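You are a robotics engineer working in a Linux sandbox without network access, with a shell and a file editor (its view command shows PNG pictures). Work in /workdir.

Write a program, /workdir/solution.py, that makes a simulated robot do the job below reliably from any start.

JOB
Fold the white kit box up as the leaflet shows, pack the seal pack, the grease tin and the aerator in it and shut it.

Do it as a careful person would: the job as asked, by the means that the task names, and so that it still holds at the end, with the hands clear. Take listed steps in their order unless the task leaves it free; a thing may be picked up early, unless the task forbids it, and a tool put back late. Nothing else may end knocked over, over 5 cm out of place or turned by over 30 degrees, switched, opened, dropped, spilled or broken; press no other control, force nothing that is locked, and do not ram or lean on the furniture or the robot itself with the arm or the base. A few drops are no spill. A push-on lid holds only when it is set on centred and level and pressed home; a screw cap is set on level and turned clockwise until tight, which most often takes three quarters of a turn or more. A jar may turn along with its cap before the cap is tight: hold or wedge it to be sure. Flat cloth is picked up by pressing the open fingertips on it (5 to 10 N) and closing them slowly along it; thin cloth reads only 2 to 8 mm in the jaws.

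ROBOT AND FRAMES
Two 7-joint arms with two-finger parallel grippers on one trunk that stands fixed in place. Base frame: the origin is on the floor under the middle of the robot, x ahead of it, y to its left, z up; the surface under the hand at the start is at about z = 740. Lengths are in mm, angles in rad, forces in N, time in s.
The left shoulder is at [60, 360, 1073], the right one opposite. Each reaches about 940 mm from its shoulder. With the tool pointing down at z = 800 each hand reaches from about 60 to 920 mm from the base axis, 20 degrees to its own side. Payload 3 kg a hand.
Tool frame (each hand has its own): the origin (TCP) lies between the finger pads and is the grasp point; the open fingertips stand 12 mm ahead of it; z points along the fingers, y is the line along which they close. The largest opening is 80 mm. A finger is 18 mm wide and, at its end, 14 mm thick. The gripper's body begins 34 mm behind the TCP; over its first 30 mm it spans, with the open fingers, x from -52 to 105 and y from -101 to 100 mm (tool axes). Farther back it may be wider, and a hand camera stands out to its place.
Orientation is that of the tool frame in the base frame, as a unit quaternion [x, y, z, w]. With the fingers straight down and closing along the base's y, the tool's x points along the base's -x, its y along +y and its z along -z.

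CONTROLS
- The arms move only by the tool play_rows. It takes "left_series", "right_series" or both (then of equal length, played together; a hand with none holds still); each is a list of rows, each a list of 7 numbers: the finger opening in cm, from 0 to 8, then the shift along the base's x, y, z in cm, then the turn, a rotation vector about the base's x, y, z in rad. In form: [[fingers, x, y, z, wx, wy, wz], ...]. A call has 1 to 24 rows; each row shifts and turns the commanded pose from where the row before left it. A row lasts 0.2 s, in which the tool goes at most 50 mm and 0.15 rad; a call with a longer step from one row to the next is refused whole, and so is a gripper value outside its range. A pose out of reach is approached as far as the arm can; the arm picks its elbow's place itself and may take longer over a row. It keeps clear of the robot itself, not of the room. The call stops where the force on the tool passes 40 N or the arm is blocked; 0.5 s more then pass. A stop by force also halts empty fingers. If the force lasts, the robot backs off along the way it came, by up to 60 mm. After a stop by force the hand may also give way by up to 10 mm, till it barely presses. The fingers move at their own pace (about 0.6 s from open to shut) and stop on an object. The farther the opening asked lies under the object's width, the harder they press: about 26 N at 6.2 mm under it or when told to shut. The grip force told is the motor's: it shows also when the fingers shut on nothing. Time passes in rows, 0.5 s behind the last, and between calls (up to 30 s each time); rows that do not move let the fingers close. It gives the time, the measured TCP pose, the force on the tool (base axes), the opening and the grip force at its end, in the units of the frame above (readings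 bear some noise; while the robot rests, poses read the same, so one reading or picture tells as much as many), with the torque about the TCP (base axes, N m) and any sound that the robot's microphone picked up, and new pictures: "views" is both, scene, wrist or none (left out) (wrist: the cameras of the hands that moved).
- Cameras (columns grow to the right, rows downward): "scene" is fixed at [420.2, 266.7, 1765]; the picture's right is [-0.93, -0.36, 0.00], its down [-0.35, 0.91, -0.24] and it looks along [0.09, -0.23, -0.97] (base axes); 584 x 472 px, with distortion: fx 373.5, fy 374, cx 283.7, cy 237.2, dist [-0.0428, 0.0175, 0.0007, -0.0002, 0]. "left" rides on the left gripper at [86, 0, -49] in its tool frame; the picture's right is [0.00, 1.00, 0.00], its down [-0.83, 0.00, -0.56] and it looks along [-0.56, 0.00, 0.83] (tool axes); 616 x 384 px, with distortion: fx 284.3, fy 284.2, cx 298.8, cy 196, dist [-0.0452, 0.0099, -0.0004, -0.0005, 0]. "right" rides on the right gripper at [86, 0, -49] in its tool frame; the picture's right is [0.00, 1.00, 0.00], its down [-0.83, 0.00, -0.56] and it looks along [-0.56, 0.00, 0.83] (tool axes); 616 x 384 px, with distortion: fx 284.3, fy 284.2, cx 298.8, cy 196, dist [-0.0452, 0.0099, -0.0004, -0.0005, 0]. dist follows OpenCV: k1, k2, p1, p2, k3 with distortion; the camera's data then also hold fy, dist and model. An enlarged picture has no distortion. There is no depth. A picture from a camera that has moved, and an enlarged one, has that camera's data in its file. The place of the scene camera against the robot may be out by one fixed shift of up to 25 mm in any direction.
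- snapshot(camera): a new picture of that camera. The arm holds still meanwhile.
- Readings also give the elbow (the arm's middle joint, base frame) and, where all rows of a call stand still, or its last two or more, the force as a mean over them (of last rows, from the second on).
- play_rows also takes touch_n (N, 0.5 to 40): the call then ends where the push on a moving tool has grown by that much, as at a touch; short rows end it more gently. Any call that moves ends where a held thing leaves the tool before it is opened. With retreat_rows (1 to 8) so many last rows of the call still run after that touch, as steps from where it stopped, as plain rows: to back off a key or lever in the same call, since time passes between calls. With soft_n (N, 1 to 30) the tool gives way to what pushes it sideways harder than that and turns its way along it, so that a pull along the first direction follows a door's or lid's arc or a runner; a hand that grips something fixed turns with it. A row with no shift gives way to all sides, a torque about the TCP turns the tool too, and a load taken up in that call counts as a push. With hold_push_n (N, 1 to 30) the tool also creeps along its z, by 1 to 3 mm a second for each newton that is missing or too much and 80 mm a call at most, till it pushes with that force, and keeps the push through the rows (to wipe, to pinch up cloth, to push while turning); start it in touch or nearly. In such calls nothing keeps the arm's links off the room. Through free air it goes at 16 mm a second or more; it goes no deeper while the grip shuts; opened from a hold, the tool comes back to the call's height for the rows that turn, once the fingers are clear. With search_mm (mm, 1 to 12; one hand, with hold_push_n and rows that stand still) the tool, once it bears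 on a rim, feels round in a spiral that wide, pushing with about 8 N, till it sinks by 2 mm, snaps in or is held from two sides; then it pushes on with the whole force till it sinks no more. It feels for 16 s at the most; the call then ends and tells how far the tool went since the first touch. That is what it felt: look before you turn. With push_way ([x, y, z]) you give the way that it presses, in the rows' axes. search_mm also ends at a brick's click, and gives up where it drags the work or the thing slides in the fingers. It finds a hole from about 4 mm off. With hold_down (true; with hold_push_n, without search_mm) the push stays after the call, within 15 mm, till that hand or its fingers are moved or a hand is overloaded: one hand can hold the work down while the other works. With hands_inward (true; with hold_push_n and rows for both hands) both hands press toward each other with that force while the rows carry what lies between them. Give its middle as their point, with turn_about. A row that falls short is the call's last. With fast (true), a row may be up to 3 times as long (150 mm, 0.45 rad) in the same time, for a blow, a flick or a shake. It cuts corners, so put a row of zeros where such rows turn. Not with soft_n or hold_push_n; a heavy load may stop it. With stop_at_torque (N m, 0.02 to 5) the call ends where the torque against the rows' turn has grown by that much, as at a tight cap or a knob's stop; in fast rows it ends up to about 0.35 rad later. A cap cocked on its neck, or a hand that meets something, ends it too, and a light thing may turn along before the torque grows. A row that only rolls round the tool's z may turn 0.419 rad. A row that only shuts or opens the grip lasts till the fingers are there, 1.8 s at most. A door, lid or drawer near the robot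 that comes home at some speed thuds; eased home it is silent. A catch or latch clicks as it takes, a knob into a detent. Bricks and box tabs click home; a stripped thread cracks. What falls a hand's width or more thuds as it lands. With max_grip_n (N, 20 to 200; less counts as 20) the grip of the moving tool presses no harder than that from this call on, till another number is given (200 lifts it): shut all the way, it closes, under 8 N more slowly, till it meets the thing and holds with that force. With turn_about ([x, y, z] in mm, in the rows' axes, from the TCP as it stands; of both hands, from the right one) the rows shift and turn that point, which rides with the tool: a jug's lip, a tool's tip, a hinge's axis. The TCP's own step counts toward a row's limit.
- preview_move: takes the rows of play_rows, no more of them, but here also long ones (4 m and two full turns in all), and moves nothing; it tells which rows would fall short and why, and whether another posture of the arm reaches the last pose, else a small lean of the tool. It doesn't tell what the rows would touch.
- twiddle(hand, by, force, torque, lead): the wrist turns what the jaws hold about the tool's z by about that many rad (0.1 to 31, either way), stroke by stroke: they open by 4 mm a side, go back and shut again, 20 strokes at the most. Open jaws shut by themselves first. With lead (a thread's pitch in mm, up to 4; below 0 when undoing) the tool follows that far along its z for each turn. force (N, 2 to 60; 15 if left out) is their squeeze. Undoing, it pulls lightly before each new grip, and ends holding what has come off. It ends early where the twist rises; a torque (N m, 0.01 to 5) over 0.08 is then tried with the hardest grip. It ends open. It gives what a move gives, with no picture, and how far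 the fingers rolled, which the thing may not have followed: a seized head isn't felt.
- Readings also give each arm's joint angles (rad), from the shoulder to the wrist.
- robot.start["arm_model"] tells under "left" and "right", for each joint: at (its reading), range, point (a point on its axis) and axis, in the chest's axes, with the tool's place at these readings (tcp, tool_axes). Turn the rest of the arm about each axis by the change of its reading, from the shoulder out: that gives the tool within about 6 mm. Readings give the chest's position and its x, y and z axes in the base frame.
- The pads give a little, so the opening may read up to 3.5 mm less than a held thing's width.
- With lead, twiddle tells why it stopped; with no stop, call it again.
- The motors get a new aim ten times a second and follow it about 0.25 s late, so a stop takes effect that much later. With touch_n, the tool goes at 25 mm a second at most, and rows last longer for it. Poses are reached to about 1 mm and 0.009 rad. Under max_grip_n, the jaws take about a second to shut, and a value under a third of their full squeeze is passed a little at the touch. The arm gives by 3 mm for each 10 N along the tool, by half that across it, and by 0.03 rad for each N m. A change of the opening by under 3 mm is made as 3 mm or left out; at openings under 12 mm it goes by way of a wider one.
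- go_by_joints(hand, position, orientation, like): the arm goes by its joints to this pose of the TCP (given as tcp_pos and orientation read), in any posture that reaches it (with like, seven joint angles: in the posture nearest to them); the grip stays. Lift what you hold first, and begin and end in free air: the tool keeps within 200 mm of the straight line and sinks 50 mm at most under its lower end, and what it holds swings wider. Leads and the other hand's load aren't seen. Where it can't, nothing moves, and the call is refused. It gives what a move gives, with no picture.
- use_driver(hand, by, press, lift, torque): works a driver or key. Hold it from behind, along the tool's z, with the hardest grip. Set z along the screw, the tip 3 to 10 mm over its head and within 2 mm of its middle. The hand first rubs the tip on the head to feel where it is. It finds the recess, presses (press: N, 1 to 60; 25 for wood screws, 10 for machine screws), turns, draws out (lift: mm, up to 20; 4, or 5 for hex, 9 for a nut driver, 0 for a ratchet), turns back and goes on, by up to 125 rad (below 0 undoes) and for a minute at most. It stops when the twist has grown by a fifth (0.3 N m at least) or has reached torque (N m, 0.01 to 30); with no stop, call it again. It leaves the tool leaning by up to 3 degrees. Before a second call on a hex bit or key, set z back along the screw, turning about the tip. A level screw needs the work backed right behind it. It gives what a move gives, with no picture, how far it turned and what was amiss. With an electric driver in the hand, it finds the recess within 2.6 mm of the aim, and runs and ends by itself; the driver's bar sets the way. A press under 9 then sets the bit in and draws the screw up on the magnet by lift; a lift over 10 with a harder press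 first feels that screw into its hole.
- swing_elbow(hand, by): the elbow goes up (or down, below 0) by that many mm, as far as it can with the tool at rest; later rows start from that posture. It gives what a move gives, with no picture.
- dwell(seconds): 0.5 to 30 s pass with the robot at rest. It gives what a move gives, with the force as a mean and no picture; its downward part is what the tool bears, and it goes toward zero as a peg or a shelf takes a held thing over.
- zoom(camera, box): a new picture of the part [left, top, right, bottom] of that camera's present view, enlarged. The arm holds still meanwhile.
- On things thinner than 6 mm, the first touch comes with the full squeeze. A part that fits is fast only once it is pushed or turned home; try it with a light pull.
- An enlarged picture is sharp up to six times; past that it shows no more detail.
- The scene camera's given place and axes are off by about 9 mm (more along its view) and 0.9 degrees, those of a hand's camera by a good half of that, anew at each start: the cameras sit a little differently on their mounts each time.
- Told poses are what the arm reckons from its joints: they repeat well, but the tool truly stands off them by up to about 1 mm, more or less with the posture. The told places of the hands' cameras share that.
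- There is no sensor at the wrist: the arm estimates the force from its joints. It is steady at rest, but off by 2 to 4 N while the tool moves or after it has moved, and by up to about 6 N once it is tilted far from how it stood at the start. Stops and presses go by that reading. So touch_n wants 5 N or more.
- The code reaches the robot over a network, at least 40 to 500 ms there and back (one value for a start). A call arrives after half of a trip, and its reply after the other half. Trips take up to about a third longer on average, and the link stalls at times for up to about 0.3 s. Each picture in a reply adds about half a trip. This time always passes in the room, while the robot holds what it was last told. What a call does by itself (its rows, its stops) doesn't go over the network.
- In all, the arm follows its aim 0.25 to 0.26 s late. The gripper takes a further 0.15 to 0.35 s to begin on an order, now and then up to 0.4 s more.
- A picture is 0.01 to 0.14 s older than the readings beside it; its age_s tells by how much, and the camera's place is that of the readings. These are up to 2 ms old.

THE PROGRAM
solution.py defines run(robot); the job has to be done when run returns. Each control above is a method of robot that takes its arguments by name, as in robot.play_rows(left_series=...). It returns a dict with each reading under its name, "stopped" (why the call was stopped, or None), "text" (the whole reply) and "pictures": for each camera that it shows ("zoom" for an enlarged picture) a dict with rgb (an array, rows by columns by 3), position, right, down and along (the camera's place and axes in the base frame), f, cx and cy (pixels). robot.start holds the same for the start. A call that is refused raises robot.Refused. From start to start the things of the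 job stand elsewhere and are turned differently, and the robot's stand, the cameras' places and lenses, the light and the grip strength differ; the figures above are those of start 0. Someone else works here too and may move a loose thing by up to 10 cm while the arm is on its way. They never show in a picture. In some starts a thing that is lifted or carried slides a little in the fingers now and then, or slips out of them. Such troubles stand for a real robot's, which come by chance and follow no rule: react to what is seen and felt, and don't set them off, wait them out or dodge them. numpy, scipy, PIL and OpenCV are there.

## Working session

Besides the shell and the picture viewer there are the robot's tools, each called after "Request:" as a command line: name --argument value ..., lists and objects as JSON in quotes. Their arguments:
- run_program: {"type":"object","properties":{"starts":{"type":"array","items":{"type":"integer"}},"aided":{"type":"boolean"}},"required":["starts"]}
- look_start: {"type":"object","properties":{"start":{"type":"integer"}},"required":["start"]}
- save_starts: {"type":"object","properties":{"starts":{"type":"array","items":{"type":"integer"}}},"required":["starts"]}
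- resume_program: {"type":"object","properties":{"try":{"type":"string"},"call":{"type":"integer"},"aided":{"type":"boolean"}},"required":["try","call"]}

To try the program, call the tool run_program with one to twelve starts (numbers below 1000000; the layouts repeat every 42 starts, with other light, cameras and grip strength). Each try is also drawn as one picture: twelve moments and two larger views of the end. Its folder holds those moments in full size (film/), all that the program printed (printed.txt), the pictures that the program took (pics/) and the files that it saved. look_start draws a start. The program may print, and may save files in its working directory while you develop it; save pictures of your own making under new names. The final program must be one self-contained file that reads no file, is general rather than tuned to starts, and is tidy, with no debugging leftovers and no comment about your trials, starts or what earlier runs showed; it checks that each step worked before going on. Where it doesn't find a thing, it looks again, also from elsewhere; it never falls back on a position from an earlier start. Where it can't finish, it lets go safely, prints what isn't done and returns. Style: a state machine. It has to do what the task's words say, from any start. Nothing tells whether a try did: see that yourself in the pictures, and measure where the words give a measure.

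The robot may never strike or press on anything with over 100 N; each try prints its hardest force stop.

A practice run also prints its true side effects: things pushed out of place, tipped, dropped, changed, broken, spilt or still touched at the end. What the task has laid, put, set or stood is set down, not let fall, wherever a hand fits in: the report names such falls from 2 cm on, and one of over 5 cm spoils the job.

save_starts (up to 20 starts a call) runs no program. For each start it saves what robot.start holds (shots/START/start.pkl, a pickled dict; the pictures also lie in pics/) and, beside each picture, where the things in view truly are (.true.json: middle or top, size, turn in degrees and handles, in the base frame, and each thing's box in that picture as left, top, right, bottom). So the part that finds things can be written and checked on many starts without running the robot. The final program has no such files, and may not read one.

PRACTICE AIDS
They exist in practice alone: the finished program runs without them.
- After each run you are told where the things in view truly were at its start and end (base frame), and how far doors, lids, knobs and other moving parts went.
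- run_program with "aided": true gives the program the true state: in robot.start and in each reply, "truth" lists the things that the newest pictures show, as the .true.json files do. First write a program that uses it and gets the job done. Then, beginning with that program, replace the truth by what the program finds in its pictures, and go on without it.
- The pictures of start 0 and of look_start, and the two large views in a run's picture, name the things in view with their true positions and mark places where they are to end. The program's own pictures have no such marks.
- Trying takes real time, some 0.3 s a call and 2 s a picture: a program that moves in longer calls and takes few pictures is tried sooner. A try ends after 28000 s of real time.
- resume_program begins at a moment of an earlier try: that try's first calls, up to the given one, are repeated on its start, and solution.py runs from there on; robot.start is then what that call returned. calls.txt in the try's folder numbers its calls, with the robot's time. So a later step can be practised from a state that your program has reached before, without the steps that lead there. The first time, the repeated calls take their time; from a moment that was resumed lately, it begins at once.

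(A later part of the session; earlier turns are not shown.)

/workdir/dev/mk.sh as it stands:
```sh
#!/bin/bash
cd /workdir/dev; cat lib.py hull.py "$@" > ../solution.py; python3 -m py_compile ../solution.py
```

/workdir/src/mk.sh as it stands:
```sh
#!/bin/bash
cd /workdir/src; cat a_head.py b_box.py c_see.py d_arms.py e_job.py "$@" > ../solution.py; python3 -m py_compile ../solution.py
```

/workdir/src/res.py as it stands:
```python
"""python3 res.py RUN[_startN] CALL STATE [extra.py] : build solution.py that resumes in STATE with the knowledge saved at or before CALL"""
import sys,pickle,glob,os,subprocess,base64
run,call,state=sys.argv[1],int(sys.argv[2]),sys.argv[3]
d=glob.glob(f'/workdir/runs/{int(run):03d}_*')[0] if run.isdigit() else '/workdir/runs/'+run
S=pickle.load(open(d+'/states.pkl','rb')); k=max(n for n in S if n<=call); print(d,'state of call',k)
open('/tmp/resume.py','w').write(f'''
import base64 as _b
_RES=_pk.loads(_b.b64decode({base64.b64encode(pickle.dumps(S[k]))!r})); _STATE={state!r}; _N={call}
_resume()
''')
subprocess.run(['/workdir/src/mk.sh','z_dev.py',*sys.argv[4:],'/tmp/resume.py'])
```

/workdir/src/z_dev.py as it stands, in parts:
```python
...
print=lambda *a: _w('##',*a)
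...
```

Request:
resume_program --try "087_start64" --call 195 --aided true

```text
start 64: the program ran to its end; ended at 694 s after 161 calls; force stops 0; side effects: none; picture: runs/089_start64/film.png
truly, at the start (base frame, mm): white kit box middle [730.0, -17.0, 741.0], turned 1.0 degrees; seal pack middle [683.0, 434.0, 750.0], turned -172.0 degrees; white kit box inside top [729.0, -16.0, 743.0], turned 1.0 degrees; grease tin middle [866.0, 419.0, 750.0], turned -13.0 degrees; aerator middle [731.0, -414.0, 749.0], turned 75.0 degrees; white kit box left lid wing middle [618.0, 220.0, 741.0], turned to 0.0 degrees (shut 90.0, open 0.0); white kit box left front ear middle [617.0, -142.0, 741.0], turned to -0.0 degrees (shut 90.0, open 0.0); white kit box lid flap middle [722.0, 330.0, 741.0], turned to 0.0 degrees (shut 90.0, open 0.0); white kit box left back ear middle [611.0, 100.0, 741.0], turned to 0.0 degrees (shut 90.0, open 0.0); white kit box lid middle [724.0, 219.0, 741.0], turned to 0.0 degrees (shut 90.0, open 0.0); white kit box inner wall middle [734.0, -192.0, 741.0], turned to 0.0 degrees (shut 90.0, open 0.0); white kit box wall top middle [733.0, -165.0, 741.0], turned to -0.0 degrees (shut 90.0, open 0.0); white kit box front wall middle [732.0, -138.0, 741.0], turned to -0.0 degrees (shut 90.0, open 0.0); white kit box left side middle [614.0, -20.0, 741.0], turned to 0.0 degrees (shut 90.0, open 0.0); white kit box back wall middle [727.0, 103.0, 741.0], turned to -0.0 degrees (shut 90.0, open 0.0); white kit box right lid wing middle [830.0, 225.0, 741.0], turned to 0.0 degrees (shut 90.0, open 0.0)
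truly, at the end (base frame, mm): white kit box inside top [624.0, -88.0, 743.0], turned -1.0 degrees; white kit box wall top middle [622.0, -183.0, 790.0], turned to 83.0 degrees (shut 90.0, open 0.0); white kit box front wall middle [622.0, -187.0, 766.0], turned to 89.4 degrees (shut 90.0, open 0.0); white kit box lid flap middle [622.0, -175.0, 768.0], turned to 86.5 degrees (shut 90.0, open 0.0); white kit box inner wall middle [622.0, -180.0, 767.0], turned to 96.0 degrees (shut 90.0, open 0.0); white kit box lid middle [624.0, -83.0, 789.0], turned to 93.2 degrees (shut 90.0, open 0.0); white kit box right lid wing middle [711.0, -87.0, 770.0], turned to 87.8 degrees (shut 90.0, open 0.0); white kit box right side middle [715.0, -91.0, 766.0], turned to 89.8 degrees (shut 90.0, open 0.0); white kit box back wall middle [625.0, 8.0, 766.0], turned to 87.4 degrees (shut 90.0, open 0.0); white kit box left lid wing middle [536.0, -84.0, 770.0], turned to 87.8 degrees (shut 90.0, open 0.0); white kit box left side middle [532.0, -88.0, 766.0], turned to 89.8 degrees (shut 90.0, open 0.0); leaflet middle [1023.0, 25.0, 873.0], turned -93.0 degrees
truly, parts that move: white kit box left lid wing turns from 90 (shut) to 0 (open) degrees: 0 at the start, 0 to 102.6 on the way, 87.8 at the end; white kit box left front ear turns from 90 (shut) to 0 (open) degrees: -0 at the start, -7.6 to 134.8 on the way, 89.6 at the end; white kit box lid flap turns from 90 (shut) to 0 (open) degrees: 0 at the start, -15.7 to 106.7 on the way, 86.5 at the end; white kit box left back ear turns from 90 (shut) to 0 (open) degrees: 0 at the start, -7.9 to 134.3 on the way, 89.4 at the end; white kit box lid turns from 90 (shut) to 0 (open) degrees: 0 at the start, -1.6 to 93.2 on the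 way, 93.2 at the end; white kit box inner wall turns from 90 (shut) to 0 (open) degrees: 0 at the start, 0 to 108.6 on the way, 96 at the end; white kit box wall top turns from 90 (shut) to 0 (open) degrees: -0 at the start, -0 to 96.3 on the way, 83 at the end; white kit box front wall turns from 90 (shut) to 0 (open) degrees: -0 at the start, -0 to 91.3 on the way, 89.4 at the end
```

```bash
cd /workdir; python3 lg.py 089 -s back_wall,wings,flap,shut,tuck_wings,tuck_flap -w 150 | head -150
```

```text
== 089_start64 OK pack*5
>> back_wall at 195 clock 331.2
196 park<take_stock:749 F[0 0 0] A[0 -1 0] box@623,-83,742/1/0 pack@683,434,750/-172/0 tin@866,419,750/-13/0 aerator@731,-414,749/75/0 wt=89 fw=89 iw=
197 park<take_stock:751 F[0 0 0] A[0 -2 0]
= LOCATE x=623.1 y=-82.5 yaw=1.4 side+=90.0 side-=90.0 sup 282 0.68 err [-0.1 -0.5] -0.4
200 take_side<hold_tray:938 F[0 -2 0]g40.0 A[0 -1 0] lbe=79 rbe=79
202 take_side<hold_tray:941 F[1 2 1]g40.0 A[0 -1 0]
203 grip_card<take_side:754 F[0 1 0]g2.9 A[0 -1 1]
204 back_wall:1209 F[1 0 1]g2.9 A[-1 0 -1]
205 back_wall:1212 F[-1 0 0]g2.9 A[-1 1 -2] box@623,-91,777/2/22 lid=-2 bw=-3
206 back_wall:1213 F[0 0 0]g2.9 A[1 -1 0]
207 grip_card<back_wall:754 F[0 1 0]g2.9 A[1 -3 -1]g2.5
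208 back_wall:1217 F[0 1 11]g2.9 A[1 -5 -4]g2.5 box@624,-82,743/2/1 lid=10 bw=14
209 back_wall:1220 F[1 2 11]g2.9 A[-2 2 -1]g2.5 box@628,-83,747/1/2 wt=84 iw=95 flap=-13 lid=35 bw=68 lbe=88
210 back_wall:1221 F[1 2 14]g2.9 A[-1 5 -4]g2.7 flap=-16 lid=25 bw=85
211 back_wall:1222 F[1 0 12]g2.9 A[-2 5 -4]g2.7 lid=23 bw=86
212 back_wall:1223 F[2 -1 5]g2.9 A[0 1 2]g2.5 box@626,-84,743/1/1 flap=-10 lid=45 bw=63
213 back_wall:1225 F[1 -1 6]g2.9 A[0 1 1]g2.5
214 back_wall:1227 F[0 -1 6]g2.9 A[0 -1 0]g2.5 flap=-1 lid=34 bw=54
215 back_wall:1228 F[1 0 7]g2.9 A[0 0 1] lid=30 bw=50
216 back_wall:1229 F[0 0 7]g2.9 A[-1 -2 0] lid=24 bw=40 lbe=86
217 draw_back<back_wall:1234 F[0 0 8]g2.9 A[1 -1 -1]
>> wings at 217 clock 378.1
218 measure_lid<wings:1241 F[0 0 7]g2.9 A[1 -1 0] rbe=85
= LOCATE x=623.1 y=-82.5 yaw=1.4 side+=90.0 side-=90.0 back=42.6 lid=21.4 sup 83 0.50 err [0.9 -0.5] 0.6
220 twist_wing<wings:1263 F[0 0 8]g2.9 A[-2 0 0]
221 twist_wing<wings:1265 F[-1 0 9]g2.9 A[-1 1 0]
222 grip_card<twist_wing:754 F[0 0 8]g2.9 A[-1 1 1]g2.5
223 twist_wing<wings:1267 F[1 1 4]g2.9 A[1 0 0]g2.5 rw=102
224 twist_wing<wings:1268 F[0 0 6]g2.9 A[0 0 -1]g2.5
225 twist_wing<wings:1270 F[1 0 5]g2.9 A[-1 -1 1]g2.5 rw=61
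226 twist_wing<wings:1273 F[0 0 7]g2.9 A[-1 -2 0]g24.5 rw=60
227 draw_back<twist_wing:1234 F[1 0 5]g2.9 A[-2 0 -1]g24.5
228 measure_lid<wings:1241 F[1 0 5]g2.9 A[-1 0 -1]
= LOCATE x=623.1 y=-82.5 yaw=1.4 side+=90.0 side-=90.0 back=41.1 lid=21.9 wing+=62.6 sup 103 0.64 err [0.9 -0.5] 0.6
230 twist_wing<wings:1263 F[0 0 6]g2.9 A[0 1 -2]
231 twist_wing<wings:1263 F[-1 0 7]g2.9 A[1 1 -1]
232 twist_wing<wings:1265 F[-1 0 7]g2.9 A[-1 0 0] box@623,-83,742/2/0
233 grip_card<twist_wing:754 F[0 0 7]g2.9 A[-1 0 0]g2.5
234 twist_wing<wings:1267 F[2 0 4]g2.9 A[-2 2 1]g2.5 flap=-9 lw=102 bw=39
235 twist_wing<wings:1268 F[1 -1 6]g2.9 A[-2 3 2]g2.5
236 twist_wing<wings:1270 F[0 -1 6]g2.9 A[1 1 0]g2.5 flap=-5 lw=62
237 twist_wing<wings:1273 F[-1 -1 7]g2.9 A[0 0 0]g24.5 lw=60
238 draw_back<twist_wing:1234 F[-1 -1 6]g2.9 A[0 -1 -1]g24.5
>> flap at 238 clock 437.9
239 measure_lid<flap:1241 F[0 0 5]g2.9 A[-1 0 -1]
= LOCATE x=623.1 y=-82.5 yaw=1.4 side+=90.0 side-=90.0 back=38.4 lid=23.5 wing+=63.4 wing-=60.0 sup 110 0.67 err [-0.1 -0.5] 0.6
241 flap:1285 F[-2 -1 6]g2.9 A[-1 0 0]
242 flap:1287 F[-2 0 7]g2.9 A[-2 0 -1]
243 grip_card<flap:754 F[0 0 4]g2.9 A[-2 0 -2]g2.9 flap=0
244 flap:1289 F[0 0 6]g2.9 A[-1 -1 2]g2.9 flap=93 lid=21 bw=26 lbe=83
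245 flap:1290 F[1 1 5]g2.9 A[0 -1 3]g2.9
246 flap:1292 F[0 0 6]g2.9 A[-1 2 0]g2.9 flap=55 lid=24 bw=38 lbe=85
247 flap:1295 F[-1 0 6]g2.9 A[0 2 1]g30.0
248 draw_back<flap:1234 F[0 1 6]g2.9 A[0 2 -1]g30.0
249 park<flap:749 F[-2 0 7]g2.9 A[1 -1 0]
250 park<flap:751 F[-2 0 7]g2.9 A[-2 0 -1]
251 flap:1298 F[0 0 2]g30.0 A[-2 0 -1]
252 lift<flap:738 F[0 -1 1]g30.0 A[-2 0 -1]
>> shut at 322 clock 609.9
323 look_over<shut:783 F[0 0 0] A[-1 0 0]
= LOCATE x=624.0 y=-85.0 yaw=1.8 side+=90.0 side-=90.0 back=37.6 lid=22.7 wing+=59.8 wing-=59.7 flap=100.0 sup 269 0.66 err [-0.9 2.] 0.2
>> tuck_wings at 325 clock 611.9
326 park<bring_lid_over:749 F[-2 -1 1] A[1 0 0]
327 bring_lid_over<tuck_wings:1452 F[1 0 1]g36.1 A[-1 -1 0]
329 bring_lid_over<tuck_wings:1456 F[0 0 -1]g36.1 A[-2 0 0]
330 bring_lid_over<tuck_wings:1457 F[1 -1 -1]g9.2 A[-2 0 0]
331 bring_lid_over<tuck_wings:1462 F[2 0 0]g9.2 A[-2 0 2] lid=34 rbe=87
332 bring_lid_over<tuck_wings:1462 F[1 -1 0]g9.2 A[-2 0 1] lid=44
333 bring_lid_over<tuck_wings:1464 F[0 -1 0]g30.2 A[-2 0 1]
334 tuck_wings:1482 F[1 -2 2] A[-1 0 0] box@621,-90,741/0/0 pack@623,-58,753/90/0 tin@658,-134,753/-29/0 aerator@581,-130,752/78/0 flap=43 lid=43 bw=7
335 tuck_wings:1485 F[-13 -3 3]g77.4 A[13 0 0] lid=45 rw=89 lw=99 bw=73
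336 tuck_wings:1488 F[-10 -3 1]g78.0 A[7 1 1] box@622,-87,743/-1/1 pack@625,-55,755/89/1 aerator@581,-126,755/77/1 lid=74 rw=98 lw=102
337 tuck_wings:1490 F[0 -1 0] A[-4 0 0] aerator@582,-126,752/77/0 lid=72 rw=88 lw=88 rbe=89
338 park<tuck_wings:749 F[0 0 1] A[-1 -1 1] bw=87
339 park<tuck_wings:751 F[1 0 0] A[-1 -1 1]
>> shut at 339 clock 650.9
340 look_over<shut:783 F[1 -1 1] A[-2 0 -2]
= LOCATE x=623.4 y=-84.0 yaw=-1.2 side+=90.0 side-=90.0 back=89.5 lid=69.3 wing+=100.0 wing-=84.5 flap=45.0 sup 305 0.63 err [0.7 -2.] 0.2
>> tuck_flap at 342 clock 654.3
343 park<tuck_flap:749 F[1 0 0] A[0 -2 0]
344 tuck_flap:1510 F[0 -2 1] A[-1 0 1]g0.0
345 tuck_flap:1513 F[1 0 1] A[-1 -1 0]g0.0
346 tuck_flap:1514 F[1 -9 4]g51.1 A[-1 5 -1]g0.0 tin@660,-131,753/-30/0 flap=98 lid=74 bw=85
347 tuck_flap:1515 F[0 -5 2]g51.0 A[0 3 0]g0.0 flap=107 lid=83 bw=86
348 tuck_flap:1516 F[1 -1 0]g49.8 A[0 0 0]g0.0 box@623,-90,741/-1/0 tin@659,-135,753/-30/0 flap=91
349 tuck_flap:1517 F[0 0 2]g50.1 A[0 0 0]g0.0 aerator@582,-129,752/77/0 flap=87 lid=93
350 tuck_flap:1518 F[0 1 1]g50.1 A[0 0 0]g0.0
351 tuck_flap:1519 F[1 0 -1]g49.8 A[0 -1 0]g0.0
352 tuck_flap:1520 F[1 0 -1]g49.8 A[0 -1 0]g0.0
353 park<tuck_flap:749 F[3 1 1] A[0 -2 1]
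>> shut at 353 clock 690.2
354 look_over<shut:783 F[1 0 0] A[1 0 1]
= LOCATE x=620.7 y=-89.2 yaw=-1.2 side+=90.0 side-=90.0 back=86.6 lid=88.1 wing+=71.9 wing-=87.0 flap=70.5 sup 291 0.56 err [3.3 -0.7] 0.2
## The box is folded, packed and shut.
```

```bash
cd /workdir/src && python3 res.py 087_start54 213 back_wall
```

```text
/workdir/runs/087_start54 state of call 213
```

Request:
resume_program --try "087_start54" --call 213 --aided true

```text
start 54: the program ran to its end; ended at 677 s after 149 calls; force stops 0; side effects: none; picture: runs/090_start54/film.png
truly, at the start (base frame, mm): white kit box middle [585.0, 95.0, 741.0], turned 179.0 degrees; seal pack middle [421.0, 340.0, 750.0], turned 84.0 degrees; white kit box inside top [585.0, 93.0, 743.0], turned 179.0 degrees; grease tin middle [712.0, 446.0, 750.0], turned 48.0 degrees; aerator middle [430.0, -167.0, 749.0], turned -165.0 degrees; white kit box right front ear middle [472.0, 220.0, 741.0], turned to -0.0 degrees (shut 90.0, open 0.0); white kit box back wall middle [582.0, -26.0, 741.0], turned to -0.0 degrees (shut 90.0, open 0.0); white kit box left back ear middle [698.0, -28.0, 741.0], turned to 0.0 degrees (shut 90.0, open 0.0); white kit box lid middle [580.0, -141.0, 741.0], turned to 0.0 degrees (shut 90.0, open 0.0); white kit box inner wall middle [589.0, 270.0, 741.0], turned to 0.0 degrees (shut 90.0, open 0.0); white kit box wall top middle [588.0, 243.0, 741.0], turned to -0.0 degrees (shut 90.0, open 0.0); white kit box left lid wing middle [686.0, -147.0, 741.0], turned to 0.0 degrees (shut 90.0, open 0.0); white kit box front wall middle [588.0, 216.0, 741.0], turned to -0.0 degrees (shut 90.0, open 0.0); white kit box left side middle [701.0,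 92.0, 741.0], turned to 0.0 degrees (shut 90.0, open 0.0); white kit box right back ear middle [467.0, -23.0, 741.0], turned to 0.0 degrees (shut 90.0, open 0.0); white kit box right side middle [469.0, 97.0, 741.0], turned to 0.0 degrees (shut 90.0, open 0.0)
truly, at the end (base frame, mm): white kit box inside top [521.0, 95.0, 743.0], turned -178.0 degrees; white kit box wall top middle [518.0, 190.0, 790.0], turned to 85.6 degrees (shut 90.0, open 0.0); white kit box lid flap middle [518.0, 182.0, 768.0], turned to 87.8 degrees (shut 90.0, open 0.0); white kit box front wall middle [518.0, 194.0, 766.0], turned to 89.4 degrees (shut 90.0, open 0.0); white kit box inner wall middle [518.0, 186.0, 766.0], turned to 93.5 degrees (shut 90.0, open 0.0); white kit box lid middle [522.0, 91.0, 789.0], turned to 92.0 degrees (shut 90.0, open 0.0); white kit box left lid wing middle [609.0, 97.0, 770.0], turned to 87.7 degrees (shut 90.0, open 0.0); white kit box left side middle [613.0, 100.0, 766.0], turned to 89.2 degrees (shut 90.0, open 0.0); white kit box back wall middle [525.0, 0.0, 766.0], turned to 88.4 degrees (shut 90.0, open 0.0); white kit box right lid wing middle [434.0, 90.0, 770.0], turned to 87.8 degrees (shut 90.0, open 0.0); white kit box right side middle [430.0, 93.0, 766.0], turned to 89.9 degrees (shut 90.0, open 0.0); leaflet middle [883.0, 155.0, 873.0], turned -76.0 degrees
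truly, parts that move: white kit box right front ear turns from 90 (shut) to 0 (open) degrees: -0 at the start, -13.8 to 134.7 on the way, 89.6 at the end; white kit box back wall turns from 90 (shut) to 0 (open) degrees: -0 at the start, -3.4 to 90.5 on the way, 88.4 at the end; white kit box left back ear turns from 90 (shut) to 0 (open) degrees: 0 at the start, -6.3 to 135.9 on the way, 89.5 at the end; white kit box lid turns from 90 (shut) to 0 (open) degrees: 0 at the start, -1.6 to 92 on the way, 92 at the end; white kit box inner wall turns from 90 (shut) to 0 (open) degrees: 0 at the start, 0 to 110 on the way, 93.5 at the end; white kit box wall top turns from 90 (shut) to 0 (open) degrees: -0 at the start, -0 to 97.2 on the way, 85.6 at the end; white kit box left lid wing turns from 90 (shut) to 0 (open) degrees: 0 at the start, 0 to 102 on the way, 87.7 at the end; white kit box front wall turns from 90 (shut) to 0 (open) degrees: -0 at the start, -0 to 91.3 on the way, 89.4 at the end
```

```bash
cd /workdir; python3 lg.py 090 -s back_wall,wings,flap,shut,tuck_wings -w 150 | grep -v -e 'park<' -e 'twist_wing<wings:126[358]' | head -90
```

```text
== 090_start54 OK 
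>> back_wall at 213 clock 354.1
= LOCATE x=522.2 y=83.7 yaw=178.9 side+=90.0 side-=90.0 sup 333 0.74 err [-0.2 1.7] 0.1
218 take_side<hold_tray:938 F[0 0 1]g39.8 A[1 -1 0] rbe=80 lbe=80
220 take_side<hold_tray:941 F[1 0 2]g39.8 A[0 -1 1]
221 grip_card<take_side:754 F[1 0 1]g2.8 A[0 -1 1]
222 back_wall:1209 F[-1 1 0]g2.8 A[0 0 1]
223 back_wall:1212 F[2 2 2]g2.8 A[0 0 2] box@522,90,777/179/21 lid=-2 bw=-3
224 back_wall:1213 F[1 2 2]g2.8 A[1 0 0]
225 grip_card<back_wall:754 F[1 2 2]g2.8 A[0 0 1]g2.8
226 back_wall:1217 F[0 1 11]g2.8 A[-1 -4 1]g2.8 box@523,81,742/179/0 flap=-2 lid=10 bw=14
227 back_wall:1220 F[3 3 12]g2.8 A[-1 3 -5]g2.8 box@527,82,745/179/2 wt=87 flap=-11 iw=92 lid=17 rbe=89 bw=83
228 back_wall:1221 F[0 -1 21]g2.8 A[-1 5 -7]g2.8 flap=-15 bw=90
229 back_wall:1222 F[0 -2 20]g2.8 A[-2 4 -7]g2.8
230 back_wall:1223 F[0 1 13]g2.8 A[1 -3 4]g2.8 box@525,83,742/179/1 flap=-8 lid=29 bw=77
231 back_wall:1225 F[2 2 8]g2.8 A[1 -3 3]g2.8
232 back_wall:1227 F[1 1 9]g2.8 A[0 -2 -1]g2.8 flap=0 lid=23 bw=64
233 back_wall:1228 F[2 3 8]g2.8 A[1 -1 0] flap=-2 lid=18 bw=61
234 back_wall:1229 F[0 2 12]g2.8 A[2 -2 1] lid=15 rbe=87 bw=49
235 draw_back<back_wall:1234 F[1 3 10]g2.8 A[0 -1 0] lid=12 bw=39
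>> wings at 235 clock 399.4
236 measure_lid<wings:1241 F[1 4 9]g2.8 A[1 0 0] lbe=85
= LOCATE x=522.2 y=83.7 yaw=178.9 side+=90.0 side-=90.0 back=44.7 lid=6.0 sup 80 0.48 err [1.8 1.7] 0.1
240 grip_card<twist_wing:754 F[1 3 9]g2.8 A[1 -1 0]g2.2
241 twist_wing<wings:1267 F[-2 1 13]g2.8 A[6 2 4]g2.2 flap=-6 lid=11 lw=102 bw=41
243 twist_wing<wings:1270 F[-1 2 11]g2.8 A[1 0 3]g2.2 flap=-5 lw=61
244 twist_wing<wings:1273 F[0 1 9]g2.8 A[0 -1 1]g24.1 lw=59
245 draw_back<twist_wing:1234 F[-1 2 11]g2.8 A[-1 -1 1]g24.1
246 measure_lid<wings:1241 F[0 2 8]g2.8 A[0 -1 2]
= LOCATE x=522.2 y=83.7 yaw=178.9 side+=90.0 side-=90.0 back=46.4 lid=2.3 wing+=55.8 sup 72 0.43 err [0.8 0.7] 0.1
254 grip_card<twist_wing:754 F[0 2 9]g2.8 A[-1 2 1]g2.2 lid=8
255 twist_wing<wings:1267 F[1 0 8]g2.8 A[-1 -1 -1]g2.2 lid=6 rw=103 bw=43
257 twist_wing<wings:1270 F[-1 1 11]g2.8 A[2 -1 -1]g2.2 flap=-5 rw=62
258 twist_wing<wings:1273 F[2 1 7]g2.8 A[2 0 0]g24.1 lid=8 rw=60 bw=40
259 draw_back<twist_wing:1234 F[2 2 8]g2.8 A[1 -1 -1]g24.1
>> flap at 259 clock 461.9
260 measure_lid<flap:1241 F[1 4 8]g2.8 A[-1 -1 0] box@522,83,742/179/0
= LOCATE x=522.2 y=83.7 yaw=178.9 side+=90.0 side-=90.0 back=42.0 lid=4.7 wing+=59.9 wing-=60.0 sup 109 0.64 err [-0.2 0.7] 0.1
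262 flap:1285 F[0 1 7]g2.8 A[0 -1 1]
263 flap:1287 F[1 2 8]g2.8 A[1 -1 1]
264 grip_card<flap:754 F[1 1 7]g2.8 A[0 -2 1]g2.8 flap=-1 lid=10 bw=38
265 flap:1289 F[0 1 9]g2.8 A[0 1 2]g2.8 flap=92 lid=14 rbe=85 bw=34
266 flap:1290 F[1 0 5]g2.8 A[1 1 2]g2.8
267 flap:1292 F[-1 0 9]g2.8 A[1 -3 1]g2.8 flap=53
268 flap:1295 F[0 3 6]g2.8 A[1 -2 2]g29.7 lid=12 bw=36
269 draw_back<flap:1234 F[-2 2 6]g2.8 A[0 -1 1]g29.7
272 flap:1298 F[2 1 1]g29.7 A[0 0 1]
273 lift<flap:738 F[0 0 0]g29.7 A[0 0 1]
>> shut at 327 clock 591.9
328 look_over<shut:783 F[0 0 0] A[0 -2 3]
= LOCATE x=522.1 y=85.9 yaw=179.2 side+=90.0 side-=90.0 back=34.2 lid=12.8 wing+=58.9 wing-=59.5 flap=71.1 sup 345 0.78 err [-0. 2.9] -0.2
>> tuck_wings at 330 clock 593.5
332 bring_lid_over<tuck_wings:1452 F[1 0 1]g35.8 A[0 -1 1]
334 bring_lid_over<tuck_wings:1456 F[1 2 2]g35.8 A[2 -1 2]
335 bring_lid_over<tuck_wings:1457 F[1 2 2]g8.7 A[2 -1 2] box@522,86,742/179/0 pack@522,52,753/89/0 aerator@481,131,753/-152/0 iw=94
336 bring_lid_over<tuck_wings:1462 F[1 0 0]g8.7 A[-1 0 1] lid=20 lbe=88
337 bring_lid_over<tuck_wings:1462 F[1 0 1]g8.7 A[1 -1 2] lid=28 lbe=90
338 bring_lid_over<tuck_wings:1464 F[1 1 0]g29.7 A[1 -1 2]
339 tuck_wings:1482 F[0 -5 -1] A[-1 0 3] box@522,90,741/-180/0 pack@522,55,753/90/0 tin@556,128,753/34/0 flap=46 rbe=90 bw=90
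340 tuck_wings:1485 F[-15 -6 0]g78.4 A[14 1 0] aerator@479,134,752/-150/0 rw=100 lw=91 bw=87
341 tuck_wings:1488 F[-9 -2 0]g78.7 A[10 1 2] box@521,90,744/-178/1 aerator@478,133,755/-149/1 lid=70 rw=107 lw=95
342 tuck_wings:1490 F[1 -3 -1] A[0 0 1] box@522,91,741/-178/0 tin@555,131,753/36/0 aerator@478,134,752/-149/0 rw=88 lw=87
>> shut at 344 clock 633.0
345 look_over<shut:783 F[4 1 1] A[0 -1 1]
= LOCATE x=521.5 y=92.1 yaw=182.6 side+=90.0 side-=90.0 back=89.0 lid=70.1 wing+=100.0 wing-=87.6 flap=45.4 sup 336 0.71 err [0.4 1.1] -0.6
>> shut at 359 clock 673.8
360 look_over<shut:783 F[1 0 -2] A[0 0 0]
= LOCATE x=518.8 y=98.2 yaw=182.4 side+=90.0 side-=90.0 back=87.1 lid=87.4 wing+=71.3 wing-=88.0 flap=71.3 sup 293 0.59 err [2.2 1.3] -0.4
## The box is folded, packed and shut.
```

```bash
cd /workdir; python3 - <<'E'
import glob,re,collections
d=collections.defaultdict(list)
for p in sorted(glob.glob('runs/*_start*')):
    m=re.match(r'runs/(\d+)_start(\d+)',p); r,s=int(m[1]),int(m[2])
    if r>=70: d[s%42].append(f'{r}:{s}')
for k in range(42): print(k,' '.join(d[k][-4:]),end=' | ')
E
echo; cd src; ./mk.sh z_dev.py; awk 'length>120{print FILENAME":"FNR}' a_head.py b_box.py c_see.py d_arms.py e_job.py; df -h /workdir | tail -1
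```

```text
0 84:42 | 1 84:43 87:43 | 2 84:44 | 3 84:45 | 4 84:46 | 5 87:47 | 6 84:48 | 7 84:49 | 8 84:50 86:50 | 9 84:51 85:51 | 10 84:52 | 11 84:53 | 12 78:12 87:54 90:54 | 13 84:55 | 14 87:56 | 15 87:57 | 16 87:58 | 17 76:17 78:17 87:59 | 18 87:60 | 19 87:61 | 20  | 21  | 22 78:22 87:64 88:64 89:64 | 23  | 24  | 25 74:25 75:25 77:25 78:25 | 26  | 27 72:27 73:27 78:27 | 28 87:70 | 29  | 30  | 31 81:31 82:31 83:31 87:73 | 32  | 33  | 34  | 35  | 36  | 37  | 38  | 39  | 40  | 41  | 
e_job.py:39
e_job.py:310
/dev/vda        252G  3.1G   79G   4% /
```

Request:
run_program --starts '[62,63,65,66,68,71,72,74,75,76,77,78]' --aided true

```text
start 62: the program ran to its end; ended at 720 s after 392 calls; force stops 0; side effects: none; picture: runs/091_start62/film.png
truly, at the start (base frame, mm): white kit box middle [650.0, 85.0, 741.0], turned 147.0 degrees; seal pack middle [516.0, 333.0, 750.0], turned 173.0 degrees; white kit box inside top [649.0, 84.0, 743.0], turned 147.0 degrees; grease tin middle [563.0, 534.0, 750.0], turned 111.0 degrees; aerator middle [594.0, -304.0, 749.0], turned 164.0 degrees; white kit box lid middle [521.0, -113.0, 741.0], turned to 0.0 degrees (shut 90.0, open 0.0); white kit box left lid wing middle [608.0, -173.0, 741.0], turned to 0.0 degrees (shut 90.0, open 0.0); white kit box lid flap middle [461.0, -206.0, 741.0], turned to 0.0 degrees (shut 90.0, open 0.0); white kit box back wall middle [584.0, -16.0, 741.0], turned to -0.0 degrees (shut 90.0, open 0.0); white kit box left back ear middle [681.0, -79.0, 741.0], turned to 0.0 degrees (shut 90.0, open 0.0); white kit box right lid wing middle [431.0, -58.0, 741.0], turned to 0.0 degrees (shut 90.0, open 0.0); white kit box right back ear middle [488.0, 47.0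, 741.0], turned to 0.0 degrees (shut 90.0, open 0.0); white kit box left side middle [747.0, 22.0, 741.0], turned to 0.0 degrees (shut 90.0, open 0.0); white kit box right front ear middle [620.0, 251.0, 741.0], turned to -0.0 degrees (shut 90.0, open 0.0); white kit box right side middle [553.0, 148.0, 741.0], turned to 0.0 degrees (shut 90.0, open 0.0); white kit box front wall middle [716.0, 186.0, 741.0], turned to -0.0 degrees (shut 90.0, open 0.0)
truly, at the end (base frame, mm): white kit box inside top [571.0, 91.0, 743.0], turned -180.0 degrees; white kit box wall top middle [571.0, 187.0, 790.0], turned to 83.7 degrees (shut 90.0, open 0.0); white kit box front wall middle [571.0, 190.0, 766.0], turned to 89.4 degrees (shut 90.0, open 0.0); white kit box inner wall middle [571.0, 183.0, 767.0], turned to 95.4 degrees (shut 90.0, open 0.0); white kit box lid flap middle [571.0, 179.0, 767.0], turned to 88.1 degrees (shut 90.0, open 0.0); white kit box lid middle [571.0, 87.0, 788.0], turned to 91.9 degrees (shut 90.0, open 0.0); white kit box left lid wing middle [659.0, 91.0, 769.0], turned to 87.7 degrees (shut 90.0, open 0.0); white kit box left side middle [663.0, 93.0, 766.0], turned to 89.3 degrees (shut 90.0, open 0.0); white kit box back wall middle [572.0, -4.0, 766.0], turned to 88.9 degrees (shut 90.0, open 0.0); white kit box right lid wing middle [483.0, 90.0, 769.0], turned to 87.8 degrees (shut 90.0, open 0.0); white kit box right side middle [480.0, 93.0, 766.0], turned to 89.9 degrees (shut 90.0, open 0.0); leaflet middle [934.0, 127.0, 873.0], turned -99.0 degrees
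truly, parts that move: white kit box lid turns from 90 (shut) to 0 (open) degrees: 0 at the start, -1.6 to 91.9 on the way, 91.9 at the end; white kit box left lid wing turns from 90 (shut) to 0 (open) degrees: 0 at the start, 0 to 102.8 on the way, 87.7 at the end; white kit box lid flap turns from 90 (shut) to 0 (open) degrees: 0 at the start, -16.3 to 105.9 on the way, 88.1 at the end; white kit box back wall turns from 90 (shut) to 0 (open) degrees: -0 at the start, -2.8 to 90.5 on the way, 88.9 at the end; white kit box left back ear turns from 90 (shut) to 0 (open) degrees: 0 at the start, -10.2 to 134.9 on the way, 90 at the end; white kit box right lid wing turns from 90 (shut) to 0 (open) degrees: 0 at the start, 0 to 106.7 on the way, 87.8 at the end; white kit box right back ear turns from 90 (shut) to 0 (open) degrees: 0 at the start, -7.7 to 134.7 on the way, 89.5 at the end; white kit box left side turns from 90 (shut) to 0 (open) degrees: 0 at the start, 0 to 140.7 on the way, 89.3 at the end

start 63: the program ran to its end; ended at 706 s after 351 calls; force stops 0; side effects: none; picture: runs/091_start63/film.png
truly, at the start (base frame, mm): white kit box middle [654.0, 49.0, 741.0], turned -172.0 degrees; seal pack middle [710.0, 483.0, 750.0], turned 3.0 degrees; white kit box inside top [655.0, 48.0, 743.0], turned -172.0 degrees; grease tin middle [762.0, 272.0, 750.0], turned 15.0 degrees; aerator middle [566.0, -376.0, 749.0], turned -30.0 degrees; white kit box lid middle [689.0, -185.0, 741.0], turned to 0.0 degrees (shut 90.0, open 0.0); white kit box right lid wing middle [585.0, -203.0, 741.0], turned to 0.0 degrees (shut 90.0, open 0.0); white kit box lid flap middle [705.0, -294.0, 741.0], turned to 0.0 degrees (shut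 90.0, open 0.0); white kit box left lid wing middle [794.0, -172.0, 741.0], turned to 0.0 degrees (shut 90.0, open 0.0); white kit box inner wall middle [629.0, 222.0, 741.0], turned to 0.0 degrees (shut 90.0, open 0.0); white kit box back wall middle [672.0, -70.0, 741.0], turned to -0.0 degrees (shut 90.0, open 0.0); white kit box right back ear middle [558.0, -86.0, 741.0], turned to 0.0 degrees (shut 90.0, open 0.0); white kit box wall top middle [633.0, 196.0, 741.0], turned to -0.0 degrees (shut 90.0, open 0.0); white kit box right front ear middle [522.0, 154.0, 741.0], turned to -0.0 degrees (shut 90.0, open 0.0); white kit box front wall middle [637.0, 169.0, 741.0], turned to -0.0 degrees (shut 90.0, open 0.0); white kit box left back ear middle [786.0, -53.0, 741.0], turned to 0.0 degrees (shut 90.0, open 0.0)
truly, at the end (base frame, mm): white kit box inside top [592.0, 90.0, 743.0], turned -179.0 degrees; white kit box wall top middle [590.0, 185.0, 790.0], turned to 84.4 degrees (shut 90.0, open 0.0); white kit box lid flap middle [590.0, 177.0, 769.0], turned to 88.0 degrees (shut 90.0, open 0.0); white kit box front wall middle [590.0, 189.0, 766.0], turned to 89.4 degrees (shut 90.0, open 0.0); white kit box inner wall middle [590.0, 181.0, 767.0], turned to 94.7 degrees (shut 90.0, open 0.0); white kit box lid middle [592.0, 86.0, 789.0], turned to 91.9 degrees (shut 90.0, open 0.0); white kit box left lid wing middle [680.0, 91.0, 770.0], turned to 87.7 degrees (shut 90.0, open 0.0); white kit box left side middle [684.0, 94.0, 766.0], turned to 89.2 degrees (shut 90.0, open 0.0); white kit box back wall middle [594.0, -5.0, 766.0], turned to 88.5 degrees (shut 90.0, open 0.0); white kit box right lid wing middle [504.0, 87.0, 770.0], turned to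 87.8 degrees (shut 90.0, open 0.0); white kit box right side middle [500.0, 90.0, 766.0], turned to 89.9 degrees (shut 90.0, open 0.0); leaflet middle [984.0, 138.0, 873.0], turned -91.0 degrees
truly, parts that move: white kit box lid turns from 90 (shut) to 0 (open) degrees: 0 at the start, -1.6 to 91.9 on the way, 91.9 at the end; white kit box right lid wing turns from 90 (shut) to 0 (open) degrees: 0 at the start, 0 to 103.8 on the way, 87.8 at the end; white kit box lid flap turns from 90 (shut) to 0 (open) degrees: 0 at the start, -16.1 to 109.3 on the way, 88 at the end; white kit box left lid wing turns from 90 (shut) to 0 (open) degrees: 0 at the start, 0 to 103.3 on the way, 87.7 at the end; white kit box inner wall turns from 90 (shut) to 0 (open) degrees: 0 at the start, 0 to 108.7 on the way, 94.7 at the end; white kit box back wall turns from 90 (shut) to 0 (open) degrees: -0 at the start, -2.8 to 90.5 on the way, 88.5 at the end; white kit box right back ear turns from 90 (shut) to 0 (open) degrees: 0 at the start, -14.6 to 134.9 on the way, 90 at the end; white kit box wall top turns from 90 (shut) to 0 (open) degrees: -0 at the start, -0 to 97.4 on the way, 84.4 at the end

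start 65: the program ran to its end; ended at 834 s after 379 calls; force stops 0; side effects: none; picture: runs/091_start65/film.png
truly, at the start (base frame, mm): white kit box middle [593.0, 125.0, 741.0], turned 163.0 degrees; seal pack middle [468.0, 395.0, 750.0], turned 17.0 degrees; white kit box inside top [592.0, 124.0, 743.0], turned 163.0 degrees; grease tin middle [423.0, 247.0, 750.0], turned -177.0 degrees; aerator middle [599.0, -394.0, 749.0], turned 107.0 degrees; white kit box lid middle [523.0, -101.0, 741.0], turned to 0.0 degrees (shut 90.0, open 0.0); white kit box left lid wing middle [623.0, -135.0, 741.0], turned to 0.0 degrees (shut 90.0, open 0.0); white kit box back wall middle [557.0, 10.0, 741.0], turned to -0.0 degrees (shut 90.0, open 0.0); white kit box lid flap middle [490.0, -207.0, 741.0], turned to 0.0 degrees (shut 90.0, open 0.0); white kit box right lid wing middle [421.0, -72.0, 741.0], turned to 0.0 degrees (shut 90.0, open 0.0); white kit box left back ear middle [667.0, -24.0, 741.0], turned to 0.0 degrees (shut 90.0, open 0.0); white kit box right back ear middle [447.0, 45.0, 741.0], turned to 0.0 degrees (shut 90.0, open 0.0); white kit box right front ear middle [519.0, 276.0, 741.0], turned to -0.0 degrees (shut 90.0, open 0.0); white kit box inner wall middle [645.0, 292.0, 741.0], turned to 0.0 degrees (shut 90.0, open 0.0); white kit box wall top middle [637.0, 267.0, 741.0], turned to -0.0 degrees (shut 90.0, open 0.0); white kit box front wall middle [628.0, 241.0, 741.0], turned to -0.0 degrees (shut 90.0, open 0.0)
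truly, at the end (base frame, mm): white kit box inside top [572.0, 96.0, 743.0], turned -179.0 degrees; white kit box wall top middle [571.0, 191.0, 790.0], turned to 86.5 degrees (shut 90.0, open 0.0); white kit box front wall middle [571.0, 194.0, 766.0], turned to 89.4 degrees (shut 90.0, open 0.0); white kit box inner wall middle [571.0, 187.0, 766.0], turned to 92.6 degrees (shut 90.0, open 0.0); white kit box lid flap middle [572.0, 183.0, 767.0], turned to 88.5 degrees (shut 90.0, open 0.0); white kit box lid middle [572.0, 92.0, 788.0], turned to 91.6 degrees (shut 90.0, open 0.0); white kit box left lid wing middle [660.0, 96.0, 769.0], turned to 87.7 degrees (shut 90.0, open 0.0); white kit box left side middle [664.0, 98.0, 766.0], turned to 89.2 degrees (shut 90.0, open 0.0); white kit box back wall middle [573.0, 1.0, 766.0], turned to 89.3 degrees (shut 90.0, open 0.0); white kit box right lid wing middle [485.0, 94.0, 769.0], turned to 87.8 degrees (shut 90.0, open 0.0); white kit box right side middle [481.0, 97.0, 766.0], turned to 90.0 degrees (shut 90.0, open 0.0); white kit box right back ear middle [509.0, 3.0, 765.0], turned to 89.5 degrees (shut 90.0, open 0.0); leaflet middle [947.0, 157.0, 873.0], turned -90.0 degrees
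truly, parts that move: white kit box lid turns from 90 (shut) to 0 (open) degrees: 0 at the start, -1.6 to 91.6 on the way, 91.6 at the end; white kit box left lid wing turns from 90 (shut) to 0 (open) degrees: 0 at the start, 0 to 103 on the way, 87.7 at the end; white kit box back wall turns from 90 (shut) to 0 (open) degrees: -0 at the start, -2.8 to 90.5 on the way, 89.3 at the end; white kit box lid flap turns from 90 (shut) to 0 (open) degrees: 0 at the start, -15.8 to 106.8 on the way, 88.5 at the end; white kit box right lid wing turns from 90 (shut) to 0 (open) degrees: 0 at the start, -0.1 to 105.1 on the way, 87.8 at the end; white kit box left back ear turns from 90 (shut) to 0 (open) degrees: 0 at the start, -11.2 to 136 on the way, 89.5 at the end; white kit box right back ear turns from 90 (shut) to 0 (open) degrees: 0 at the start, -10.7 to 135.2 on the way, 89.5 at the end; white kit box right front ear turns from 90 (shut) to 0 (open) degrees: -0 at the start, -10.4 to 134.6 on the way, 89.6 at the end

start 66: the program ran to its end; ended at 772 s after 354 calls; force stops 0; side effects: none; picture: runs/091_start66/film.png
truly, at the start (base frame, mm): white kit box middle [580.0, 10.0, 741.0], turned 176.0 degrees; seal pack middle [757.0, 238.0, 750.0], turned 52.0 degrees; white kit box inside top [580.0, 8.0, 743.0], turned 176.0 degrees; grease tin middle [816.0, 340.0, 750.0], turned -145.0 degrees; aerator middle [653.0, -572.0, 749.0], turned 133.0 degrees; white kit box inner wall middle [594.0, 184.0, 741.0], turned to 0.0 degrees (shut 90.0, open 0.0); white kit box wall top middle [591.0, 157.0, 741.0], turned to -0.0 degrees (shut 90.0, open 0.0); white kit box front wall middle [589.0, 130.0, 741.0], turned to -0.0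 degrees (shut 90.0, open 0.0); white kit box right front ear middle [474.0, 141.0, 741.0], turned to -0.0 degrees (shut 90.0, open 0.0); white kit box lid middle [561.0, -226.0, 741.0], turned to 0.0 degrees (shut 90.0, open 0.0); white kit box left front ear middle [705.0, 123.0, 741.0], turned to -0.0 degrees (shut 90.0, open 0.0); white kit box lid flap middle [553.0, -336.0, 741.0], turned to 0.0 degrees (shut 90.0, open 0.0); white kit box left lid wing middle [667.0, -237.0, 741.0], turned to 0.0 degrees (shut 90.0, open 0.0); white kit box right lid wing middle [456.0, -221.0, 741.0], turned to 0.0 degrees (shut 90.0, open 0.0); white kit box back wall middle [570.0, -111.0, 741.0], turned to -0.0 degrees (shut 90.0, open 0.0); white kit box left back ear middle [686.0, -119.0, 741.0], turned to 0.0 degrees (shut 90.0, open 0.0)
truly, at the end (base frame, mm): white kit box inside top [567.0, 93.0, 743.0], turned 180.0 degrees; white kit box wall top middle [567.0, 188.0, 790.0], turned to 86.8 degrees (shut 90.0, open 0.0); white kit box lid flap middle [567.0, 181.0, 768.0], turned to 90.2 degrees (shut 90.0, open 0.0); white kit box front wall middle [567.0, 192.0, 766.0], turned to 89.4 degrees (shut 90.0, open 0.0); white kit box inner wall middle [567.0, 184.0, 766.0], turned to 92.3 degrees (shut 90.0, open 0.0); white kit box lid middle [567.0, 90.0, 789.0], turned to 90.1 degrees (shut 90.0, open 0.0); white kit box left lid wing middle [655.0, 93.0, 770.0], turned to 87.7 degrees (shut 90.0, open 0.0); white kit box left side middle [659.0, 94.0, 766.0], turned to 89.2 degrees (shut 90.0, open 0.0); white kit box back wall middle [567.0, -2.0, 766.0], turned to 90.3 degrees (shut 90.0, open 0.0); white kit box right lid wing middle [479.0, 93.0, 770.0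], turned to 87.8 degrees (shut 90.0, open 0.0); white kit box right side middle [475.0, 95.0, 766.0], turned to 89.9 degrees (shut 90.0, open 0.0); leaflet middle [919.0, -201.0, 873.0], turned -96.0 degrees
truly, parts that move: white kit box inner wall turns from 90 (shut) to 0 (open) degrees: 0 at the start, 0 to 108.5 on the way, 92.3 at the end; white kit box wall top turns from 90 (shut) to 0 (open) degrees: -0 at the start, -0 to 97.2 on the way, 86.8 at the end; white kit box front wall turns from 90 (shut) to 0 (open) degrees: -0 at the start, -0 to 91.2 on the way, 89.4 at the end; white kit box right front ear turns from 90 (shut) to 0 (open) degrees: -0 at the start, -6.8 to 134.2 on the way, 89.6 at the end; white kit box lid turns from 90 (shut) to 0 (open) degrees: 0 at the start, -1.6 to 90.1 on the way, 90.1 at the end; white kit box left front ear turns from 90 (shut) to 0 (open) degrees: -0 at the start, -8.2 to 134.7 on the way, 89.6 at the end; white kit box lid flap turns from 90 (shut) to 0 (open) degrees: 0 at the start, -15.3 to 108.7 on the way, 90.2 at the end; white kit box left lid wing turns from 90 (shut) to 0 (open) degrees: 0 at the start, -0.1 to 102.6 on the way, 87.7 at the end

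start 68: the program ran to its end; ended at 703 s after 376 calls; force stops 0; side effects: none; picture: runs/091_start68/film.png
truly, at the start (base frame, mm): white kit box middle [704.0, -24.0, 741.0], turned -174.0 degrees; seal pack middle [719.0, 254.0, 750.0], turned -168.0 degrees; white kit box inside top [704.0, -26.0, 743.0], turned -174.0 degrees; grease tin middle [592.0, 405.0, 750.0], turned 176.0 degrees; aerator middle [689.0, -443.0, 749.0], turned 46.0 degrees; white kit box right front ear middle [575.0, 85.0, 741.0], turned to -0.0 degrees (shut 90.0, open 0.0); white kit box inner wall middle [684.0, 150.0, 741.0], turned to 0.0 degrees (shut 90.0, open 0.0); white kit box wall top middle [687.0, 123.0, 741.0], turned to -0.0 degrees (shut 90.0, open 0.0); white kit box front wall middle [690.0, 96.0, 741.0], turned to -0.0 degrees (shut 90.0, open 0.0); white kit box right back ear middle [602.0, -156.0, 741.0], turned to 0.0 degrees (shut 90.0, open 0.0); white kit box right side middle [589.0, -37.0, 741.0], turned to 0.0 degrees (shut 90.0, open 0.0); white kit box right lid wing middle [625.0, -274.0, 741.0], turned to 0.0 degrees (shut 90.0, open 0.0); white kit box back wall middle [717.0, -144.0, 741.0], turned to -0.0 degrees (shut 90.0, open 0.0); white kit box left front ear middle [805.0, 111.0, 741.0], turned to -0.0 degrees (shut 90.0, open 0.0); white kit box lid middle [730.0, -259.0, 741.0], turned to 0.0 degrees (shut 90.0, open 0.0); white kit box left side middle [819.0, -11.0, 741.0], turned to 0.0 degrees (shut 90.0, open 0.0)
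truly, at the end (base frame, mm): white kit box inside top [594.0, 91.0, 743.0], turned -179.0 degrees; white kit box wall top middle [592.0, 186.0, 790.0], turned to 84.6 degrees (shut 90.0, open 0.0); white kit box front wall middle [591.0, 189.0, 766.0], turned to 89.4 degrees (shut 90.0, open 0.0); white kit box lid flap middle [592.0, 179.0, 767.0], turned to 89.3 degrees (shut 90.0, open 0.0); white kit box inner wall middle [592.0, 182.0, 767.0], turned to 94.5 degrees (shut 90.0, open 0.0); white kit box lid middle [594.0, 88.0, 788.0], turned to 90.8 degrees (shut 90.0, open 0.0); white kit box left lid wing middle [681.0, 92.0, 769.0], turned to 87.7 degrees (shut 90.0, open 0.0); white kit box left side middle [685.0, 94.0, 766.0], turned to 89.2 degrees (shut 90.0, open 0.0); white kit box back wall middle [595.0, -4.0, 766.0], turned to 89.9 degrees (shut 90.0, open 0.0); white kit box right lid wing middle [506.0, 89.0, 769.0], turned to 87.8 degrees (shut 90.0, open 0.0); white kit box right side middle [502.0, 91.0, 766.0], turned to 89.9 degrees (shut 90.0, open 0.0); leaflet middle [978.0, 18.0, 873.0], turned -90.0 degrees
truly, parts that move: white kit box right front ear turns from 90 (shut) to 0 (open) degrees: -0 at the start, -11.8 to 134.6 on the way, 89.6 at the end; white kit box inner wall turns from 90 (shut) to 0 (open) degrees: 0 at the start, 0 to 109.9 on the way, 94.5 at the end; white kit box wall top turns from 90 (shut) to 0 (open) degrees: -0 at the start, -0 to 97.1 on the way, 84.6 at the end; white kit box front wall turns from 90 (shut) to 0 (open) degrees: -0 at the start, -0 to 91.2 on the way, 89.4 at the end; white kit box right back ear turns from 90 (shut) to 0 (open) degrees: 0 at the start, -12.1 to 135.1 on the way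, 89.6 at the end; white kit box right side turns from 90 (shut) to 0 (open) degrees: 0 at the start, -0.2 to 141.6 on the way, 89.9 at the end; white kit box right lid wing turns from 90 (shut) to 0 (open) degrees: 0 at the start, 0 to 103.6 on the way, 87.8 at the end; white kit box back wall turns from 90 (shut) to 0 (open) degrees: -0 at the start, -2.8 to 90.5 on the way, 89.9 at the end

start 71: the program ran to its end; ended at 718 s after 333 calls; force stops 0; side effects: none; picture: runs/091_start71/film.png
truly, at the start (base frame, mm): white kit box middle [582.0, 144.0, 741.0], turned 166.0 degrees; seal pack middle [503.0, 570.0, 750.0], turned 39.0 degrees; white kit box inside top [581.0, 142.0, 743.0], turned 166.0 degrees; grease tin middle [600.0, 429.0, 750.0], turned 153.0 degrees; aerator middle [548.0, -340.0, 749.0], turned 30.0 degrees; white kit box left lid wing middle [627.0, -114.0, 741.0], turned to 0.0 degrees (shut 90.0, open 0.0); white kit box lid middle [525.0, -86.0, 741.0], turned to 0.0 degrees (shut 90.0, open 0.0); white kit box left back ear middle [665.0, -1.0, 741.0], turned to 0.0 degrees (shut 90.0, open 0.0); white kit box lid flap middle [498.0, -193.0, 741.0], turned to 0.0 degrees (shut 90.0, open 0.0); white kit box back wall middle [553.0, 27.0, 741.0], turned to -0.0 degrees (shut 90.0, open 0.0); white kit box right lid wing middle [421.0, -63.0, 741.0], turned to 0.0 degrees (shut 90.0, open 0.0); white kit box right back ear middle [441.0, 55.0, 741.0], turned to 0.0 degrees (shut 90.0, open 0.0); white kit box right front ear middle [499.0, 290.0, 741.0], turned to -0.0 degrees (shut 90.0, open 0.0); white kit box inner wall middle [624.0, 314.0, 741.0], turned to 0.0 degrees (shut 90.0, open 0.0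); white kit box left side middle [694.0, 116.0, 741.0], turned to 0.0 degrees (shut 90.0, open 0.0); white kit box wall top middle [617.0, 288.0, 741.0], turned to -0.0 degrees (shut 90.0, open 0.0)
truly, at the end (base frame, mm): white kit box inside top [519.0, 93.0, 743.0], turned -179.0 degrees; white kit box wall top middle [518.0, 189.0, 790.0], turned to 84.9 degrees (shut 90.0, open 0.0); white kit box front wall middle [518.0, 192.0, 766.0], turned to 89.4 degrees (shut 90.0, open 0.0); white kit box lid flap middle [519.0, 181.0, 768.0], turned to 88.1 degrees (shut 90.0, open 0.0); white kit box inner wall middle [519.0, 185.0, 766.0], turned to 94.3 degrees (shut 90.0, open 0.0); white kit box lid middle [519.0, 89.0, 788.0], turned to 91.8 degrees (shut 90.0, open 0.0); white kit box left lid wing middle [607.0, 93.0, 770.0], turned to 87.7 degrees (shut 90.0, open 0.0); white kit box left side middle [611.0, 96.0, 766.0], turned to 89.2 degrees (shut 90.0, open 0.0); white kit box back wall middle [520.0, -2.0, 766.0], turned to 88.8 degrees (shut 90.0, open 0.0); white kit box right lid wing middle [432.0, 91.0, 770.0], turned to 87.8 degrees (shut 90.0, open 0.0); white kit box right side middle [428.0, 94.0, 766.0], turned to 89.9 degrees (shut 90.0, open 0.0); leaflet middle [912.0, 99.0, 873.0], turned -106.0 degrees
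truly, parts that move: white kit box left lid wing turns from 90 (shut) to 0 (open) degrees: 0 at the start, 0 to 103.1 on the way, 87.7 at the end; white kit box lid turns from 90 (shut) to 0 (open) degrees: 0 at the start, -1.7 to 91.8 on the way, 91.8 at the end; white kit box left back ear turns from 90 (shut) to 0 (open) degrees: 0 at the start, -6.1 to 134.7 on the way, 89.9 at the end; white kit box lid flap turns from 90 (shut) to 0 (open) degrees: 0 at the start, -16.4 to 109 on the way, 88.1 at the end; white kit box back wall turns from 90 (shut) to 0 (open) degrees: -0 at the start, -2.9 to 90.5 on the way, 88.8 at the end; white kit box right lid wing turns from 90 (shut) to 0 (open) degrees: 0 at the start, 0 to 103.8 on the way, 87.8 at the end; white kit box right back ear turns from 90 (shut) to 0 (open) degrees: 0 at the start, -16.4 to 134.8 on the way, 89.5 at the end; white kit box right front ear turns from 90 (shut) to 0 (open) degrees: -0 at the start, -16 to 134.8 on the way, 89.6 at the end

start 72: the program ran to its end; ended at 763 s after 365 calls; force stops 0; side effects: none; picture: runs/091_start72/film.png
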